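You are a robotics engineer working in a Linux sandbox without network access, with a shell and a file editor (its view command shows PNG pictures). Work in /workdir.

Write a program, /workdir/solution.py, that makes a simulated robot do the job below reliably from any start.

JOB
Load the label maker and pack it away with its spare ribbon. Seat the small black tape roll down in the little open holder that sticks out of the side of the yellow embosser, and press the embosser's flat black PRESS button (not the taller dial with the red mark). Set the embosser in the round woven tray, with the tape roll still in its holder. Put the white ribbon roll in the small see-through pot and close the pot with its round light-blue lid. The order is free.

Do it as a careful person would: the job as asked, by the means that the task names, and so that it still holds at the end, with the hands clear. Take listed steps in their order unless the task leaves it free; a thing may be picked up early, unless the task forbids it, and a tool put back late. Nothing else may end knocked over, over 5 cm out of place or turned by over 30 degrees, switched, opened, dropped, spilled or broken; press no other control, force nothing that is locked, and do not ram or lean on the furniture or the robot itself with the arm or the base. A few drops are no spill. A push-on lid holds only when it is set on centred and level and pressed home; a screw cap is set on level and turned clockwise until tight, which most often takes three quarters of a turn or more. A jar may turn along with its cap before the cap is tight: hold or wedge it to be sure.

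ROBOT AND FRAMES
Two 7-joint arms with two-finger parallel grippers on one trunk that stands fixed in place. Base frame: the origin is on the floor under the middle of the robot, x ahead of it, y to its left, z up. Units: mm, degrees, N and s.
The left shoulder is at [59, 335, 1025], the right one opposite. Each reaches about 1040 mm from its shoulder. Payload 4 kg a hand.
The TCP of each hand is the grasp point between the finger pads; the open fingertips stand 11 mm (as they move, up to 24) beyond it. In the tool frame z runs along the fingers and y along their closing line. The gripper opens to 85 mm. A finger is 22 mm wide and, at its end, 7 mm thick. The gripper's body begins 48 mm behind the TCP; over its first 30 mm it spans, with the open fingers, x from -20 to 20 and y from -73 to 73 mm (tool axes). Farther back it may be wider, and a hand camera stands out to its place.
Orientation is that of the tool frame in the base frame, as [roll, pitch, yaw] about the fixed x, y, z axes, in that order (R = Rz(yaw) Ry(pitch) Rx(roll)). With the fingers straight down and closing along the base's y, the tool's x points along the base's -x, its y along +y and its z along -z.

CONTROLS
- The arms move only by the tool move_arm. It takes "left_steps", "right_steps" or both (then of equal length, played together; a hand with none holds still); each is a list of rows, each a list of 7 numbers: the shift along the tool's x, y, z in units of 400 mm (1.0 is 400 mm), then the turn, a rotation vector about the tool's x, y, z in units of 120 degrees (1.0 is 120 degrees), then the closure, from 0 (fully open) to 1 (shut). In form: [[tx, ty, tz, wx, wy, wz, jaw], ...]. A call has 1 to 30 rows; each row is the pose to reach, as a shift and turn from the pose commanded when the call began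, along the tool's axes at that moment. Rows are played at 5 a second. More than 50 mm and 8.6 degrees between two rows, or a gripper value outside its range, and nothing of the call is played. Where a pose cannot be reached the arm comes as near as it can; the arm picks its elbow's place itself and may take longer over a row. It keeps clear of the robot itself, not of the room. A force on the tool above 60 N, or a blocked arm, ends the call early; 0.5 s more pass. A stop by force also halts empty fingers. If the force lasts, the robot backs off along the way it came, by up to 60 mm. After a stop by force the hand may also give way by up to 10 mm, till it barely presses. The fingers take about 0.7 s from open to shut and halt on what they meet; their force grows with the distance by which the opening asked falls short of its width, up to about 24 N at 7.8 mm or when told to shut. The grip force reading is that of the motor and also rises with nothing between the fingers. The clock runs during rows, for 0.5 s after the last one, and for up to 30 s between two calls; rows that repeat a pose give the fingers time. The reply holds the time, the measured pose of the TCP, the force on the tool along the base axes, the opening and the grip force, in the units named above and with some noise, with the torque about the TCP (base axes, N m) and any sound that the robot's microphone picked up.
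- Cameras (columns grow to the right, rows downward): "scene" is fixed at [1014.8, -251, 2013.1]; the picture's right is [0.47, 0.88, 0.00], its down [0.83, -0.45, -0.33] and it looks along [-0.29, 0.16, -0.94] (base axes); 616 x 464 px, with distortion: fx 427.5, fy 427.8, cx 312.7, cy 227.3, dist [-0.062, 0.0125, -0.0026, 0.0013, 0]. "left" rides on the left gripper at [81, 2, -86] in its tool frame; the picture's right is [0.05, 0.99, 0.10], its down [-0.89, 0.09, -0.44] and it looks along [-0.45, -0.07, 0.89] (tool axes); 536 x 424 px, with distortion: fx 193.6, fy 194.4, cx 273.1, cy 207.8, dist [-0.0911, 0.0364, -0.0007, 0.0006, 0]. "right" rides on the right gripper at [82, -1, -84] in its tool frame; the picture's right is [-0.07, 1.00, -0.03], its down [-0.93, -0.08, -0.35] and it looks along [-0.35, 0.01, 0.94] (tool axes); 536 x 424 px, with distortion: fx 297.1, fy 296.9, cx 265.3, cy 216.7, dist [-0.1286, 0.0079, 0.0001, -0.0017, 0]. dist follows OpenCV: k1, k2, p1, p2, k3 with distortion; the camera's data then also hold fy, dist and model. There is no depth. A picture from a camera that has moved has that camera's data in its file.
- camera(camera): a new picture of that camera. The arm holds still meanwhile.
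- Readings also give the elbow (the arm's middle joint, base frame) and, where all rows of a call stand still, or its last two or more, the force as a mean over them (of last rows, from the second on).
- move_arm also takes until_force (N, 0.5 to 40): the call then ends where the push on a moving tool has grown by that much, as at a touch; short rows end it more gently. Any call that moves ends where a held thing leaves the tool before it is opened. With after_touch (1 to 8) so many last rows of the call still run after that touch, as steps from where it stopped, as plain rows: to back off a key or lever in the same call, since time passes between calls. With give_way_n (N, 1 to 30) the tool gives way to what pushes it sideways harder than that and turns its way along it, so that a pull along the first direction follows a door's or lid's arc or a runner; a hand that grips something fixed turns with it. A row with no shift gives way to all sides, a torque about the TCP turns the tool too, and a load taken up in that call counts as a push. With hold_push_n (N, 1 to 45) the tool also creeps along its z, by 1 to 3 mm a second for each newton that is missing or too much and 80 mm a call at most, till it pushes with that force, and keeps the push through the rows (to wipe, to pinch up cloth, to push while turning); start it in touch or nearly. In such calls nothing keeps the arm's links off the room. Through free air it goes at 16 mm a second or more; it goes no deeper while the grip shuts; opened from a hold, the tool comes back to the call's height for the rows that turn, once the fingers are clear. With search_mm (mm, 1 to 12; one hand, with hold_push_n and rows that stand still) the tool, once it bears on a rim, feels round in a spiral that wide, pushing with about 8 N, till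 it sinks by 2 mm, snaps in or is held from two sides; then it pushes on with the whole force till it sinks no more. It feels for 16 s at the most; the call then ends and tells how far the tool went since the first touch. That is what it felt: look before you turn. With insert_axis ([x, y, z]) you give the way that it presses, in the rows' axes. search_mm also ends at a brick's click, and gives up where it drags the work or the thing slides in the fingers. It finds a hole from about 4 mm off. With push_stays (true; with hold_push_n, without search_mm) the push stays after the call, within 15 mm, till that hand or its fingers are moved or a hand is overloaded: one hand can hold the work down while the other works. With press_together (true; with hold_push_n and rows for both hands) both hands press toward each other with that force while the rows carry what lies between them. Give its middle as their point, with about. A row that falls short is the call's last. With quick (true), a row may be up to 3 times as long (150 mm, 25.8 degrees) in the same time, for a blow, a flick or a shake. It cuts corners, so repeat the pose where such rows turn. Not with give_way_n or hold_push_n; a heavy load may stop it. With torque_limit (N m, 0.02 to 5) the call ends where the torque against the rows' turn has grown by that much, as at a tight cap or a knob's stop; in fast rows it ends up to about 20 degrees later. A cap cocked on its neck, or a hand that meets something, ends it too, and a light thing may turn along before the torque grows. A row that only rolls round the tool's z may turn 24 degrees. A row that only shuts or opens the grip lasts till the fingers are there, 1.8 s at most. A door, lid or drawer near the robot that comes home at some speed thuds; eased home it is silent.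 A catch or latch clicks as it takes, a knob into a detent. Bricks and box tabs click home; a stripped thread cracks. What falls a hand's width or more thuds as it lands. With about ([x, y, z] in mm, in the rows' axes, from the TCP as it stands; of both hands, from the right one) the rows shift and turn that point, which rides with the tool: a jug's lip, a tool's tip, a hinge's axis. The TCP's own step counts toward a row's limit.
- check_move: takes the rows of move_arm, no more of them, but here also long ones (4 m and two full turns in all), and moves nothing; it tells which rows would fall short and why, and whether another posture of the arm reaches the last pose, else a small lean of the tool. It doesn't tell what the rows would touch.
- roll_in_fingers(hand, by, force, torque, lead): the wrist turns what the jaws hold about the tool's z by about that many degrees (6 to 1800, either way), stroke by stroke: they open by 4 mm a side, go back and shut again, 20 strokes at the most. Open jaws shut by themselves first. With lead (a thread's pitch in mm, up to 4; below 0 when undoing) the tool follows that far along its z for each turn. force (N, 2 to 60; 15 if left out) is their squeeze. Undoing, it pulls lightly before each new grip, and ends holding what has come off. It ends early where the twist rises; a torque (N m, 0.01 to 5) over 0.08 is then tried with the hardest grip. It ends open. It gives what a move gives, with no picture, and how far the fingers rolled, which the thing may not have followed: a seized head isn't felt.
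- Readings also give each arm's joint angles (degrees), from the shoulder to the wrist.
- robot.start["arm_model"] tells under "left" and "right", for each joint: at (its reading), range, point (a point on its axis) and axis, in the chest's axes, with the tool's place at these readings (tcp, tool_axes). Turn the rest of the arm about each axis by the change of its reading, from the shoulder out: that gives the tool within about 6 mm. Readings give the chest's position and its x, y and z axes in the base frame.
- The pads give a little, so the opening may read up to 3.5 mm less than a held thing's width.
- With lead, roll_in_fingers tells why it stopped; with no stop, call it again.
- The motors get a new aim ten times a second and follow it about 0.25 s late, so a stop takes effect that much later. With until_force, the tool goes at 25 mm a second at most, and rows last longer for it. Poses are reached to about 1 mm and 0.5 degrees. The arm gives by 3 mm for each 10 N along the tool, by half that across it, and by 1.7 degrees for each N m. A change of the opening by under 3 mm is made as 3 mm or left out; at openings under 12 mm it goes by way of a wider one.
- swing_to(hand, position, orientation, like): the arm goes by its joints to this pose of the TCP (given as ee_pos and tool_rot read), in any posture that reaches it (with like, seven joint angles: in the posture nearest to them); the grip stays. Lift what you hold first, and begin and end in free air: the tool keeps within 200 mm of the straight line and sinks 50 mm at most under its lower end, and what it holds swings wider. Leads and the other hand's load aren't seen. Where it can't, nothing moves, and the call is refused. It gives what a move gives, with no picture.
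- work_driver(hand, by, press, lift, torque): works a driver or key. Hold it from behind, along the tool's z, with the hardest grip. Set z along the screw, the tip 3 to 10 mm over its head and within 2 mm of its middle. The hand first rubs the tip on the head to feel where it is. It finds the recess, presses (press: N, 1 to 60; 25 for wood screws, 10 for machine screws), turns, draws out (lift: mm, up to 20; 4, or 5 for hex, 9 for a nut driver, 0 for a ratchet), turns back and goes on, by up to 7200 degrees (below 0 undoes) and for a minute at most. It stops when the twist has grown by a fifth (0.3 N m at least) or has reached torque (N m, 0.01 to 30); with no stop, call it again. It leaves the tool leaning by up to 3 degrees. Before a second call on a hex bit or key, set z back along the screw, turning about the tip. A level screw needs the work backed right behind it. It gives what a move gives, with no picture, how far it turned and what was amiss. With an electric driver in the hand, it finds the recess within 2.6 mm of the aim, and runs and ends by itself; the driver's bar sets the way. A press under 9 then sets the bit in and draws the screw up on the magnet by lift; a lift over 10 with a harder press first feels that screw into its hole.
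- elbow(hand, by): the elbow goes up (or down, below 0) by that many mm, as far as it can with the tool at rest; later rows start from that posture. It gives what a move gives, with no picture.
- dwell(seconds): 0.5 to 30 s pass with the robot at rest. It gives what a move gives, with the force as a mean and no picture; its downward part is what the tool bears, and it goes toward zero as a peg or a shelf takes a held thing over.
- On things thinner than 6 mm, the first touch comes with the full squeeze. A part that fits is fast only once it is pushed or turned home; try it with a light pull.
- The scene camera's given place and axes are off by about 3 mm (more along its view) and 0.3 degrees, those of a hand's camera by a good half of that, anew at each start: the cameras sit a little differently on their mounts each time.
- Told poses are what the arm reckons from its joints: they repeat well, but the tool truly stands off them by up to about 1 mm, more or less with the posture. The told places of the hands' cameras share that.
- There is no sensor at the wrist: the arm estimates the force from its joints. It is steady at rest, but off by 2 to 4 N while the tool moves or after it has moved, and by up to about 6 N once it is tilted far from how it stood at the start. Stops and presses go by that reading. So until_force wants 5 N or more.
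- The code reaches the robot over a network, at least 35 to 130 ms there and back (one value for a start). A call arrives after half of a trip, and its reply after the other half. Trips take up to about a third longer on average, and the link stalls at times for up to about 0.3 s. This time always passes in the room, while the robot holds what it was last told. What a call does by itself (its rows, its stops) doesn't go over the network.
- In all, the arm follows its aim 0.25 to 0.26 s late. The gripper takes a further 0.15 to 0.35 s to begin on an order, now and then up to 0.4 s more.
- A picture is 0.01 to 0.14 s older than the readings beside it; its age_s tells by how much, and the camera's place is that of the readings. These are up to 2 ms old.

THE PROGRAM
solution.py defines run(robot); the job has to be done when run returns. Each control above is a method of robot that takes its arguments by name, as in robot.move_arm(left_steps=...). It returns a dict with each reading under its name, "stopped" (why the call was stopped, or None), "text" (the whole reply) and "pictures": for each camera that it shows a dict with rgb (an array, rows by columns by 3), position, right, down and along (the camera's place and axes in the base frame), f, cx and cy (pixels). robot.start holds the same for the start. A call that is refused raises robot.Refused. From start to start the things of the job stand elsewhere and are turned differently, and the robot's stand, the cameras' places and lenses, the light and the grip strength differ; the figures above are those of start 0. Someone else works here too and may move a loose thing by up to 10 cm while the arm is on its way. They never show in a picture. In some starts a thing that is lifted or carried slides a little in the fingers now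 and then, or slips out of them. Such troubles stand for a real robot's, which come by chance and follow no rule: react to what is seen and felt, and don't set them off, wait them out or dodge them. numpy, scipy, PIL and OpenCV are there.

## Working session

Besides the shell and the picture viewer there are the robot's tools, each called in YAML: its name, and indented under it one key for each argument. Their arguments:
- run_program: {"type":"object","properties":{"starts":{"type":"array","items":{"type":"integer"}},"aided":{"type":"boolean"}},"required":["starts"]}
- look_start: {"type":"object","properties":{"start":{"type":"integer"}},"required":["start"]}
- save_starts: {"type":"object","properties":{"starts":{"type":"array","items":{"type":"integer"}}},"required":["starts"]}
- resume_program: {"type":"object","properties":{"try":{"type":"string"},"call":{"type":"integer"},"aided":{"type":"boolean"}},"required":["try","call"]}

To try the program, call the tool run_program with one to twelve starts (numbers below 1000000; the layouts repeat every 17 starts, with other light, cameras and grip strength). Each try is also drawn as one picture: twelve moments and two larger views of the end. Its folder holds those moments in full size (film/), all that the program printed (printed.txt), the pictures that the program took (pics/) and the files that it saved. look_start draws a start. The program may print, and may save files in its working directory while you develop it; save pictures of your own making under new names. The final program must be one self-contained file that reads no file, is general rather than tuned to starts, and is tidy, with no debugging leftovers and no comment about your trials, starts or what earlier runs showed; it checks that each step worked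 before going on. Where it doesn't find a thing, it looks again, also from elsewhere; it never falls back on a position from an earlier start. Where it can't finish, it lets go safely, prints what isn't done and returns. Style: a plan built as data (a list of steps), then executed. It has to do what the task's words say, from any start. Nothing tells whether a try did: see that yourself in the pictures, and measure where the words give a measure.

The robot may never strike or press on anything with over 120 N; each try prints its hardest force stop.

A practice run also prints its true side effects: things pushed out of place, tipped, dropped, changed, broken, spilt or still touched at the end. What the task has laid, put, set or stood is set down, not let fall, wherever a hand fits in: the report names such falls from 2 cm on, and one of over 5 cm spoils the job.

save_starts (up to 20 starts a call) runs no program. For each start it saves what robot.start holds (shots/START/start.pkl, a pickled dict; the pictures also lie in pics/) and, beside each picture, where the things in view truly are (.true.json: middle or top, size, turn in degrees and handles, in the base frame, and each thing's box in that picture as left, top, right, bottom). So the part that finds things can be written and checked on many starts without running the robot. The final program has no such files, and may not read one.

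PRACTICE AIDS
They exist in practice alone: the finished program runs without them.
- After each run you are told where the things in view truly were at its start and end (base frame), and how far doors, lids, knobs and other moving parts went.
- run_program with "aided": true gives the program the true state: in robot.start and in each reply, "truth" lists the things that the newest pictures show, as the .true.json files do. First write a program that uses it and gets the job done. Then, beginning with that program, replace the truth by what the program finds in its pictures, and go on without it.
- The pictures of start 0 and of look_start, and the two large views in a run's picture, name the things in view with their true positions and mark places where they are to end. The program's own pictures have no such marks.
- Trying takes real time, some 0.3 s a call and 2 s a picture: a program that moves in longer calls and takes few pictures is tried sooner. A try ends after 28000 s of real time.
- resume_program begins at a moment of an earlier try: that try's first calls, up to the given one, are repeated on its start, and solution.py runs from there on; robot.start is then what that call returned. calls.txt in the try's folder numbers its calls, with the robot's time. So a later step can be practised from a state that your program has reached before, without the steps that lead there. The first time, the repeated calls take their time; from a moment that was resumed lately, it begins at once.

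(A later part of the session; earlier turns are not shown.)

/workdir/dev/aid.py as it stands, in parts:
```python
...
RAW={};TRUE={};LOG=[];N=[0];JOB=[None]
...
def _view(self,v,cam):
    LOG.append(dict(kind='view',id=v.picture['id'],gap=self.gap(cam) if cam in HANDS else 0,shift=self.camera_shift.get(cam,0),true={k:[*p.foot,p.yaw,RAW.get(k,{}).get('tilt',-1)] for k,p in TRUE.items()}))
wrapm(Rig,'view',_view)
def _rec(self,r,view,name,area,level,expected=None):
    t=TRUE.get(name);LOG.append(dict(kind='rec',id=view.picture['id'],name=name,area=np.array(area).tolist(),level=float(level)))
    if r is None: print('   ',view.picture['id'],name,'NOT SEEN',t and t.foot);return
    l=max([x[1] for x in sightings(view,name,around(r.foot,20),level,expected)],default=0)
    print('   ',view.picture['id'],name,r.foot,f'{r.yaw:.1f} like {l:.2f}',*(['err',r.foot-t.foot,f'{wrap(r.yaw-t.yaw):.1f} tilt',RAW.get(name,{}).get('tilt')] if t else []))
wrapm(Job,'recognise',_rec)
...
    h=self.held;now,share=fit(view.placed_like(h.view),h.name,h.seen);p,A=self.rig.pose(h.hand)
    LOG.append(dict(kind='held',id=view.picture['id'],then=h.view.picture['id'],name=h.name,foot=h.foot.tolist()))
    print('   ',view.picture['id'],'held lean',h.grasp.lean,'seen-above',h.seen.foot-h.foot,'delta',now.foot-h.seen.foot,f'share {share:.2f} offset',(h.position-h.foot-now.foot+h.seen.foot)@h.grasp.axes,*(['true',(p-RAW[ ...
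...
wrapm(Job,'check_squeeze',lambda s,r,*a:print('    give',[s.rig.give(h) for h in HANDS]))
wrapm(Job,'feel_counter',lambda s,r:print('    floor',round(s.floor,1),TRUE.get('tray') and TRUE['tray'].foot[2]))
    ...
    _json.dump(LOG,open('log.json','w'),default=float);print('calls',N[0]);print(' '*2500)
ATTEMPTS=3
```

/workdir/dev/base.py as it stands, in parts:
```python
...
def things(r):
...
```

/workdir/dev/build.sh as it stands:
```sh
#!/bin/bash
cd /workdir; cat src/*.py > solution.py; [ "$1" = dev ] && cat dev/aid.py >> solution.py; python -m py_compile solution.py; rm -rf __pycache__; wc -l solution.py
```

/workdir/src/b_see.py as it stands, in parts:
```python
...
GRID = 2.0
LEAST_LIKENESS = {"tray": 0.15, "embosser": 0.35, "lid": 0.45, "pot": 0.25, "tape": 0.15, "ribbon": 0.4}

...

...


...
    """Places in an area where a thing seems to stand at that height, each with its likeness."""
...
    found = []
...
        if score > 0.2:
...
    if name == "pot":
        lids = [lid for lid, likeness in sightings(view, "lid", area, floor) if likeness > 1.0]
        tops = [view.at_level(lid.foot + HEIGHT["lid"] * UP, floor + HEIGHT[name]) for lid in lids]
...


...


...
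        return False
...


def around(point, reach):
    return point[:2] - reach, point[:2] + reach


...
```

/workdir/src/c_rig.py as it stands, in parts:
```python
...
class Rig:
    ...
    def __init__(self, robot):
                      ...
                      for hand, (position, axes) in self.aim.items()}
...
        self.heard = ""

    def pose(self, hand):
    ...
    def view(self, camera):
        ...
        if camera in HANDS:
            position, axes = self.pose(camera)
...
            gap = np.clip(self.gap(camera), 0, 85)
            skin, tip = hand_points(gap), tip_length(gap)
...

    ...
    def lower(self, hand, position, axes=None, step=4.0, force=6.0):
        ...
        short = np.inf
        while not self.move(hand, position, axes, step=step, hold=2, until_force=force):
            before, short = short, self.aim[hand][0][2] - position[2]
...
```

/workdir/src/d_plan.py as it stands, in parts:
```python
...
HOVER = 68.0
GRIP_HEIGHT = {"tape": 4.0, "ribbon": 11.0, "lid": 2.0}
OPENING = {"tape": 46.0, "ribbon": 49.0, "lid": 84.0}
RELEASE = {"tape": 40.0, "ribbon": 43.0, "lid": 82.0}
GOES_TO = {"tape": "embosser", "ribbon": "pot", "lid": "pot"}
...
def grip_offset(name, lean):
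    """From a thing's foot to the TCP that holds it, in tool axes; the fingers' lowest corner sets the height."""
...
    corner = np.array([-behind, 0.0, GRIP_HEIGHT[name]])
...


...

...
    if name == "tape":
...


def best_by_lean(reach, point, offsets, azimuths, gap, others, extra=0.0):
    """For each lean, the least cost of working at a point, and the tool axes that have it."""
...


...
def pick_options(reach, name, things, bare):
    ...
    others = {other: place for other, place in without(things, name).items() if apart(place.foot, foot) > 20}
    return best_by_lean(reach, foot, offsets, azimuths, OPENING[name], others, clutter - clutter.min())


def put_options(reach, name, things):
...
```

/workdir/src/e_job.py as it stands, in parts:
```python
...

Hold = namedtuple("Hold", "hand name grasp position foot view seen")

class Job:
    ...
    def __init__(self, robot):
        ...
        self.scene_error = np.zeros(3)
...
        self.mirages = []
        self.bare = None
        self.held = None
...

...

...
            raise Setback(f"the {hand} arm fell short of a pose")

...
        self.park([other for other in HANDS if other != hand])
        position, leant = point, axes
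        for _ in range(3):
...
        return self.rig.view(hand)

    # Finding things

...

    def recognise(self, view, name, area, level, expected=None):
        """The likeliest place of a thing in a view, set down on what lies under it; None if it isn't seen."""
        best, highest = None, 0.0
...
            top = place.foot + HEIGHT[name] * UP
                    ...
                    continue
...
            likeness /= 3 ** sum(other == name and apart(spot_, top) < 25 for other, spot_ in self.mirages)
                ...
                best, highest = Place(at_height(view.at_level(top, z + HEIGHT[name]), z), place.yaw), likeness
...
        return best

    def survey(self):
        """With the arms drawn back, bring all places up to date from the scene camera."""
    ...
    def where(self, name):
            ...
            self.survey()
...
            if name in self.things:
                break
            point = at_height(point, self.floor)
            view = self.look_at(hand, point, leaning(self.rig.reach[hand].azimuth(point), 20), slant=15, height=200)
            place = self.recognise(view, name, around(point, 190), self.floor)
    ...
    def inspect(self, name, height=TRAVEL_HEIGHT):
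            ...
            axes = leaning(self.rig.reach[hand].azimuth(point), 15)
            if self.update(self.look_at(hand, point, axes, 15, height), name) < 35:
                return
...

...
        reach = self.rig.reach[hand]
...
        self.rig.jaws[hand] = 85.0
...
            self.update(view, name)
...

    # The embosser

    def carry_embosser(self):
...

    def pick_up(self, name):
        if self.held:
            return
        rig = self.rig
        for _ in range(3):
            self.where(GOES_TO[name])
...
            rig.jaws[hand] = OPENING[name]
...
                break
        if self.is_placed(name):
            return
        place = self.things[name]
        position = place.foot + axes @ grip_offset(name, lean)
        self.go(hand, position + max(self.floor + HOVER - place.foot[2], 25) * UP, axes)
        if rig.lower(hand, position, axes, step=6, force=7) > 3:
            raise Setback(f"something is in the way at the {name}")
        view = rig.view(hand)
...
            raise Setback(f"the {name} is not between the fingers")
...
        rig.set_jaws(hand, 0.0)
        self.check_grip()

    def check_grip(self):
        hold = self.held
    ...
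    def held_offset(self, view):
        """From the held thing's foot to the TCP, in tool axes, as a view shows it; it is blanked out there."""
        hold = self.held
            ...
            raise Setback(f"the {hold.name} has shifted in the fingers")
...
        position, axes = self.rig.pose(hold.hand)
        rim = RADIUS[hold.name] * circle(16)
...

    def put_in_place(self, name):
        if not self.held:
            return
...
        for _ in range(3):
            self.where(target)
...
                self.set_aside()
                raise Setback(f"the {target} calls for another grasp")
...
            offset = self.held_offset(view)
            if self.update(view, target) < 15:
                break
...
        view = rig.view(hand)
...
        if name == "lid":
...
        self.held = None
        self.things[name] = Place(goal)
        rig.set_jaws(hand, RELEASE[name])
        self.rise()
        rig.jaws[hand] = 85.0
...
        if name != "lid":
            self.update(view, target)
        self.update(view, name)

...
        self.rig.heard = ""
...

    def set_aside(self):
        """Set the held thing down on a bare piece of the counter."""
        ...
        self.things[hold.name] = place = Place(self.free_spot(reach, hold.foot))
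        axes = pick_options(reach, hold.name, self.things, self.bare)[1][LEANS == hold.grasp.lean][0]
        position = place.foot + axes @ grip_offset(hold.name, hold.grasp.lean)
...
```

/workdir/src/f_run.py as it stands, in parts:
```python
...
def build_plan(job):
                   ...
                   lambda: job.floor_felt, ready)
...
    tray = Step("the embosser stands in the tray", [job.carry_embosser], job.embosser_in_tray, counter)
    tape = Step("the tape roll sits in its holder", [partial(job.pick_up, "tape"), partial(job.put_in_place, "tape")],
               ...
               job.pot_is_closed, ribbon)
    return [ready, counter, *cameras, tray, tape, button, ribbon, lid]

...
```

View /workdir/dev/g.png

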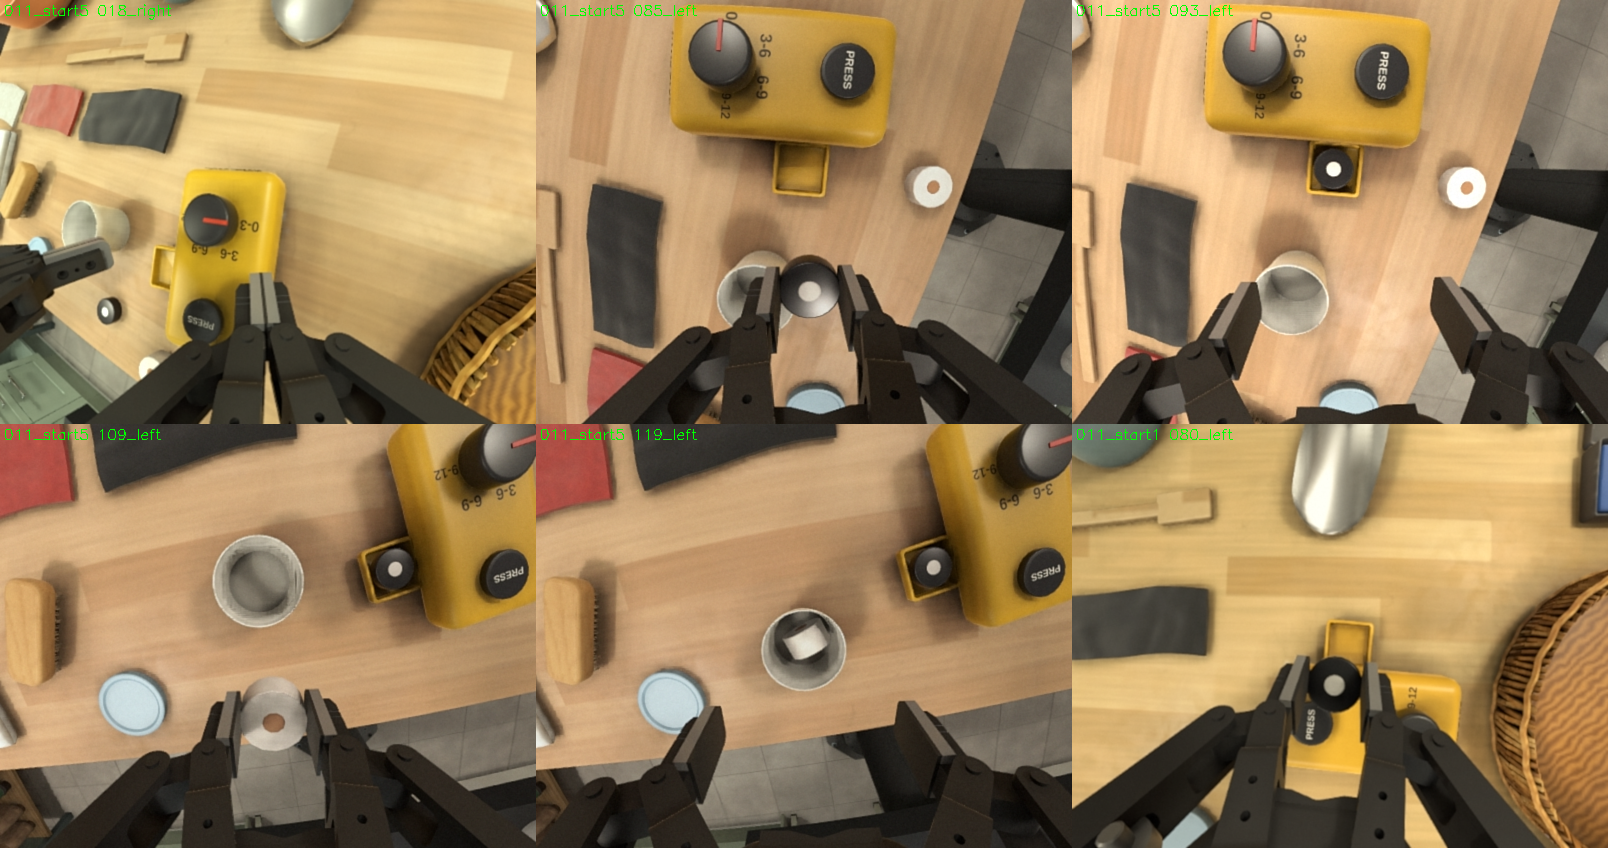

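```bash
cd /workdir && python - <<'E'
def sub(s,a,b,new):
    i=s.index(a);j=s.index(b,i);return s[:i]+new+s[j:]
s=open('src/c_rig.py').read()
s=s.replace('''        self.heard = ""
''','''        self.camera_shift = dict.fromkeys(HANDS, 0.0)
        self.heard = ""
''',1)
s=s.replace('''            position, axes = self.pose(camera)
            gap =''','''            position, axes = self.pose(camera)
            view.position += self.camera_shift[camera] * view.axes[:, 2]
            gap =''')
s=s.replace("step=step, until_force=force):","step=step, hold=2, until_force=force):")
open('src/c_rig.py','w').write(s)

s=open('src/b_see.py').read()
s=sub(s,'def sightings(','    if name == "pot":\n        lids','''def fit_at_height(view, name, place):
    """The same fit, for a thing whose height is known."""
    found, share = fit(view, name, place)
    top = view.at_level(found.foot + HEIGHT[name] * UP, place.foot[2] + HEIGHT[name])
    return Place(top - HEIGHT[name] * UP, wrap(found.yaw)), share


def sightings(view, name, area, floor, expected=None):
    """Places in an area where a thing seems to stand at that height, each with its likeness."""
    candidates = spot(view, name, area, floor)
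    if expected and name == "embosser":
        candidates.append((expected, 1.0))
    found = []
    for rough, score in candidates:
        if score > 0.2:
            place, share = fit_at_height(view, name, rough)
            found.append((place, min(score, 1.5) * share ** 2))
''')
s=s.replace('"embosser": 0.2,','"embosser": 0.35,')
open('src/b_see.py','w').write(s)

s=open('src/d_plan.py').read()
s=s.replace('"ribbon": 10.0, "lid": 2.0}','"ribbon": 11.0, "lid": 2.0}').replace('"ribbon": 39.0','"ribbon": 43.0')
s=s.replace('''    behind = 9.0 if name == "ribbon" else np.clip(2 / np.tan(np.radians(lean)), 4, 11)''','''    behind = np.clip(2 / np.tan(np.radians(lean)), 5, 11)''')
open('src/d_plan.py','w').write(s)

s=open('src/e_job.py').read()
s=s.replace('"hand name lean position axes foot view seen"','"hand name grasp position foot view seen"')
s=sub(s,'    def go(self','    # Finding things','''    def go(self, hand, position, axes, **options):
        if not self.rig.move(hand, position, self.rig.reach[hand].eased(position, axes), **options):
            raise Setback(f"the {hand} arm fell short of a pose")

    def look_at(self, hand, point, axes, slant=6.0, height=TRAVEL_HEIGHT):
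        """A picture that has the point in front of the fingers, `slant` degrees off the tool's own direction."""
        self.park([other for other in HANDS if other != hand])
        position, leant = point, axes
        for _ in range(3):
            sight = leant @ [-np.sin(np.radians(slant)), 0.0, np.cos(np.radians(slant))]
            position = point - leant @ self.rig.mount[hand]
            position = position + sight * (self.floor + height - position[2]) / sight[2]
            leant = self.rig.reach[hand].eased(position, leant)
        self.go(hand, position, leant)
        return self.rig.view(hand)

''')
s=s.replace("self.look_down(","self.look_at(")
s=s.replace("25), height=200)","20), slant=15, height=200)")
s=s.replace("for place, likeness in sightings(view, name, area, level):","for place, likeness in sightings(view, name, area, level, expected):")
s=s.replace("level, near=None):","level, expected=None):").replace("""            if near is not None:
                likeness /= 1 + apart(place.foot, near) / 100""","""            if expected:
                likeness /= 1 + apart(place.foot, expected.foot) / 100""").replace("near=former.foot","former").replace("near=planned.foot","planned")
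s=s.replace("self.look_at(hand, point, axes, height)","self.look_at(hand, point, axes, 15, height)")
s=s.replace('''    # The embosser
''','''    def true_up_camera(self, hand):
        """A hand's camera sits off mostly along its view; two looks at a roll from different sides tell how far."""
        reach = self.rig.reach[hand]
        rolls = [name for name in ("ribbon", "tape") if name in self.things] or ["ribbon"]
        name = min(rolls, key=lambda roll: apart(self.where(roll).foot, reach.shoulder))
        axes = leaning(reach.azimuth(self.things[name].foot), 22)
        self.rig.jaws[hand] = 85.0
        tops, drifts = [], []
        for slant in (2, 36):
            view = self.look_at(hand, self.things[name].foot, axes, slant)
            self.update(view, name)
            tops.append(self.things[name].foot + HEIGHT[name] * UP)
            along, ray = view.axes[:, 2], tops[-1] - view.position
            drifts.append(along - ray * along[2] / ray[2])
        mismatch, slope = tops[0] - tops[1], drifts[1] - drifts[0]
        shift = mismatch @ slope / (slope @ slope)
        if abs(shift) > 18 or norm(mismatch - shift * slope) > 2:
            raise Setback(f"two looks at the {name} disagree")
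        self.rig.camera_shift[hand] += shift
        self.trued.add(hand)

    # The embosser
''')
s=s.replace('''        self.mirages = []
''','''        self.trued = set()
        self.mirages = []
''')
s=sub(s,'    def pick_up(self','    def check_grip','''    def pick_up(self, name):
        if self.held:
            return
        rig = self.rig
        for _ in range(3):
            self.where(GOES_TO[name])
            point = self.where(name).foot + HEIGHT[name] * UP
            _, hand, lean, axes = grasp = plan_grasp(rig.reach, name, self.things, self.bare)
            rig.jaws[hand] = OPENING[name]
            if self.update(self.look_at(hand, point, axes), name) < 15:
                break
        if self.is_placed(name):
            return
        place = self.things[name]
        position = place.foot + axes @ grip_offset(name, lean)
        self.go(hand, position + max(self.floor + HOVER - place.foot[2], 25) * UP, axes)
        if rig.lower(hand, position, axes, step=6, force=7) > 3:
            raise Setback(f"something is in the way at the {name}")
        view = rig.view(hand)
        if not stands_at(view, name, place):
            raise Setback(f"the {name} is not between the fingers")
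        self.held = Hold(hand, name, grasp, rig.pose(hand)[0], place.foot, view, fit(view, name, place)[0])
        rig.set_jaws(hand, 0.0)
        self.check_grip()

''')
s=s.replace("hold.axes","hold.grasp.axes").replace("hold.lean","hold.grasp.lean")
s=sub(s,'    def put_in_place(self','    def set_aside','''    def put_in_place(self, name):
        if not self.held:
            return
        rig, hand, grasp, target = self.rig, self.held.hand, self.held.grasp, GOES_TO[name]
        for _ in range(3):
            self.where(target)
            cost, axes = (part[LEANS == grasp.lean][0] for part in put_options(rig.reach[hand], name, self.things))
            if cost > grasp.cost + 40:
                self.set_aside()
                raise Setback(f"the {target} calls for another grasp")
            view = self.look_at(hand, entrance(name, self.things), axes)
            offset = self.held_offset(view)
            if self.update(view, target) < 15:
                break
        rim, goal = entrance(name, self.things), destination(name, self.things)
        aside = -35 * heading(bearing(axes[:, 0])) * (name == "lid")  # the lid would hide the pot
        self.go(hand, at_height(rim, self.floor + HOVER) + aside + axes @ offset, axes, step=20)
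        if rig.lower(hand, rim + 12 * UP + aside + axes @ offset, axes, step=6):
            raise Setback(f"the {name} met something on its way down")
        view = rig.view(hand)
        lead = axes @ self.held_offset(view) - rig.give(hand) * [1, 1, 0]
        if not stands_at(view, target, self.things[target]):
            raise Setback(f"the {target} is no longer under the {name}")
        rig.move(hand, rim + 10 * UP + lead, step=10)
        if name == "lid":
            self.lower_lid(hand, goal + lead)
        elif rig.lower(hand, rim + (1 - GRIP_HEIGHT[name]) * UP + lead, step=2.5) > 2.5:
            raise Setback(f"the {name} met the rim")
        self.held = None
        self.things[name] = Place(goal)
        rig.set_jaws(hand, RELEASE[name])
        self.rise()
        rig.jaws[hand] = 85.0
        view = self.look_at(hand, rim, axes, slant=min(grasp.lean, 25))
        if name != "lid":
            self.update(view, target)
        self.update(view, name)

    def lower_lid(self, hand, seated):
        self.rig.heard = ""
        short = self.rig.lower(hand, seated - 12 * UP, step=2, force=5)
        if not 7 < short < 15:
            raise Setback("the lid didn't go over the pot's rim")
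        self.snapped = "snap" in self.rig.heard

''')
s=s.replace('''        return (hold.position - hold.foot - (now.foot - hold.seen.foot)) @ hold.grasp.axes
''','''        offset = (hold.position - hold.foot - (now.foot - hold.seen.foot)) @ hold.grasp.axes
        position, axes = self.rig.pose(hold.hand)
        rim = RADIUS[hold.name] * circle(16)
        view.hide(position + (np.vstack([rim, rim + HEIGHT[hold.name] * UP]) @ hold.grasp.axes - offset) @ axes.T)
        return offset
''')
s=s.replace('''in tool axes, as a picture shows it now."""''','''in tool axes, as a view shows it; it is blanked out there."""''')
s=s.replace('''        return best

    def survey''','''        pot = self.things.get("pot")
        if best is None and name == "ribbon" and pot and pot_is_filled(view, pot):
            return Place(pot.foot + POT_FLOOR * UP)
        return best

    def survey''')
s=sub(s,'        for hand, point in LOOKOUTS:','            if name in self.things:','''        over_pot = [("left", self.things["pot"].foot)] if "pot" in self.things else []
        for hand, point in over_pot + LOOKOUTS:
''')
open('src/e_job.py','w').write(s)

s=open('src/d_plan.py').read()
s=s.replace('''def best_by_lean(''','''def entrance(name, things):
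    """The middle of the rim that a small thing has to pass; the fingers fit into neither holder nor pot."""
    if name == "tape":
        return things["embosser"].point(HOLDER_AT, HOLDER_RIM)
    return things["pot"].foot + HEIGHT["pot"] * UP


def best_by_lean(''')
open('src/d_plan.py','w').write(s)

s=open('src/b_see.py').read()
s=s.replace('''def around(point''','''def stands_at(view, name, place):
    """Whether what shows of a thing, from close by, bears out its place."""
    found, share = fit_at_height(view, name, place)
    return share > 0.35 and apart(found.foot, place.foot) < 5


def pot_is_filled(view, pot):
    """A roll in the pot, whichever way up, is a bright patch with shade round it; it shows only from above."""
    top = pot.foot + 30 * UP
    if unit(view.position - top)[2] < 0.96 or norm(view.position - top) > 400:
        return False
    middle, wall = (view.sample(top + np.array([radius * circle(24) for radius in radii]))[..., LIGHT]
                    for radii in ((3, 6, 9, 12), (17, 19, 21)))
    return np.percentile(middle, 80) - np.percentile(wall, 20) > 0.5 and stands_at(view, "pot", pot)


def around(point''')
open('src/b_see.py','w').write(s)

s=open('src/f_run.py').read()
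s=s.replace('''    tray = Step(''','''    cameras = [Step(f"the {hand} camera is trued up", [partial(job.true_up_camera, hand)],
                    partial(job.trued.issuperset, [hand]), counter) for hand in HANDS]
    tray = Step(''').replace("[ready, counter, tray,","[ready, counter, *cameras, tray,")
open('src/f_run.py','w').write(s)

s=open('dev/aid.py').read()
s=s.replace("level,near=None):","level,expected=None):").replace("sightings(view,name,around(r.foot,20),level)","sightings(view,name,around(r.foot,20),level,expected)").replace("h.lean","h.grasp.lean").replace("h.axes","h.grasp.axes")
s=sub(s,"def _off(","wrapm(Job,'check_squeeze'",'''_ho=Job.held_offset
def _off(self,view):
    h=self.held;now,share=fit(view.placed_like(h.view),h.name,h.seen);p,A=self.rig.pose(h.hand)
    LOG.append(dict(kind='held',id=view.picture['id'],then=h.view.picture['id'],name=h.name,foot=h.foot.tolist()))
    print('   ',view.picture['id'],'held lean',h.grasp.lean,'seen-above',h.seen.foot-h.foot,'delta',now.foot-h.seen.foot,f'share {share:.2f} offset',(h.position-h.foot-now.foot+h.seen.foot)@h.grasp.axes,*(['true',(p-RAW[h.name]['centre'])@A+HEIGHT[h.name]/2*UP@h.grasp.axes,'tilt',RAW[h.name]['tilt']] if h.name in RAW else []))
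    return _ho(self,view)
Job.held_offset=_off
_sa=stands_at
def stands_at(view,name,place):
    f,sh=fit_at_height(view,name,place);print('   ',view.picture['id'],'stands_at',name,f.foot-place.foot,f'{sh:.2f}');return _sa(view,name,place)
wrapm(Job,'true_up_camera',lambda s,r,h:print('    camera shift',h,round(s.rig.camera_shift[h],1)))
''')
s=s.replace("gap=self.gap(cam) if cam in HANDS else 0,","gap=self.gap(cam) if cam in HANDS else 0,shift=self.camera_shift.get(cam,0),")
s+="ATTEMPTS=3\n"
open('dev/aid.py','w').write(s)
E
dev/build.sh dev
```

```text
1432 solution.py
```

run_program:
  starts: [5,1]
  aided: true

```text
start 5: the program ran to its end; ended at 215 s after 125 calls; force stops 0; side effects: none; picture: runs/012_start5/film.png
truly, at the start (base frame, mm): embossing tape roll middle [643.0, 202.0, 912.0], turned 101.0 degrees; tape embosser tape bay top [729.0, 125.0, 915.0], turned 100.0 degrees; tape embosser press button middle [717.0, 55.0, 954.0], slid to -0.0 (shut 0.0, open 3.0); tape embosser middle [757.0, 84.0, 928.0], turned 100.0 degrees; seagrass tray middle [731.0, -263.0, 930.0], turned -120.0 degrees; ribbon roll middle [619.0, 110.0, 916.0], turned 141.0 degrees; weaning pot middle [737.0, 233.0, 929.0], turned -17.0 degrees; lid middle [644.0, 377.0, 911.0], turned -127.0 degrees
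truly, at the end (base frame, mm): embossing tape roll middle [686.0, -190.0, 928.0], turned -12.0 degrees; tape embosser tape bay top [688.0, -192.0, 921.0], turned 99.0 degrees; tape embosser press button middle [673.0, -261.0, 960.0], slid to -0.0 (shut 0.0, open 3.0); tape embosser middle [714.0, -233.0, 934.0], turned 99.0 degrees; seagrass tray middle [730.0, -261.0, 930.0], turned -120.0 degrees; weaning pot middle [737.0, 233.0, 929.0], turned -17.0 degrees; stain brush middle [733.0, 439.0, 923.0], turned -23.0 degrees; lid middle [737.0, 233.0, 952.0], turned -139.0 degrees; tape embosser size wheel middle [752.0, -249.0, 968.0], turned to 0.0 degrees (shut 0.0, open 180.0); stained shirt middle [713.0, 633.0, 918.0], turned -86.0 degrees
truly, parts that move: tape embosser press button slides from 0 (shut) to 3 (open) mm: -0 at the start, -0 to 1.8 on the way, -0 at the end; tape embosser size wheel turns from 0 (shut) to 180 (open) degrees: 0 at the start, 0 to 0 on the way, 0 at the end; sorting island colours bin turns from 0 (shut) to 38 (open) degrees: -0 at the start, -0 to -0 on the way, -0 at the end

start 1: the program ran to its end; ended at 245 s after 132 calls; force stops 0; side effects: none; picture: runs/012_start1/film.png
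truly, at the start (base frame, mm): embossing tape roll middle [664.0, -14.0, 905.0], turned -80.0 degrees; tape embosser tape bay top [848.0, 5.0, 908.0], turned -5.0 degrees; tape embosser press button middle [784.0, 35.0, 948.0], slid to -0.0 (shut 0.0, open 3.0); tape embosser middle [802.0, -11.0, 922.0], turned -5.0 degrees; seagrass tray middle [774.0, -291.0, 923.0], turned -3.0 degrees; ribbon roll middle [605.0, -9.0, 909.0], turned -93.0 degrees; weaning pot middle [609.0, 341.0, 923.0], turned -18.0 degrees; lid middle [643.0, 180.0, 904.0], turned -111.0 degrees; stain brush middle [716.0, 386.0, 916.0], turned 40.0 degrees
truly, at the end (base frame, mm): embossing tape roll middle [671.0, -13.0, 905.0], turned -90.0 degrees; tape embosser tape bay top [812.0, -262.0, 914.0], turned 9.0 degrees; tape embosser press button middle [743.0, -248.0, 954.0], slid to -0.0 (shut 0.0, open 3.0); tape embosser middle [771.0, -289.0, 928.0], turned 9.0 degrees; seagrass tray middle [774.0, -289.0, 923.0], turned -3.0 degrees; weaning pot middle [608.0, 340.0, 923.0], turned -18.0 degrees; lid middle [608.0, 340.0, 945.0], turned -95.0 degrees; stain brush middle [716.0, 386.0, 916.0], turned 40.0 degrees; tape embosser size wheel middle [755.0, -327.0, 961.0], turned to 0.0 degrees (shut 0.0, open 180.0); stained shirt middle [709.0, 595.0, 912.0], turned -91.0 degrees
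truly, parts that move: tape embosser press button slides from 0 (shut) to 3 (open) mm: -0 at the start, -0 to -0 on the way, -0 at the end; sorting island whites bin turns from 0 (shut) to 38 (open) degrees: -0 at the start, -0 to -0 on the way, -0 at the end; tape embosser size wheel turns from 0 (shut) to 180 (open) degrees: 0 at the start, 0 to 0 on the way, 0 at the end; sorting island darks bin turns from 0 (shut) to 38 (open) degrees: -0 at the start, -0 to -0 on the way, -0 at the end; sorting island colours bin turns from 0 (shut) to 38 (open) degrees: -0 at the start, -0 to -0 on the way, -0 at the end
```

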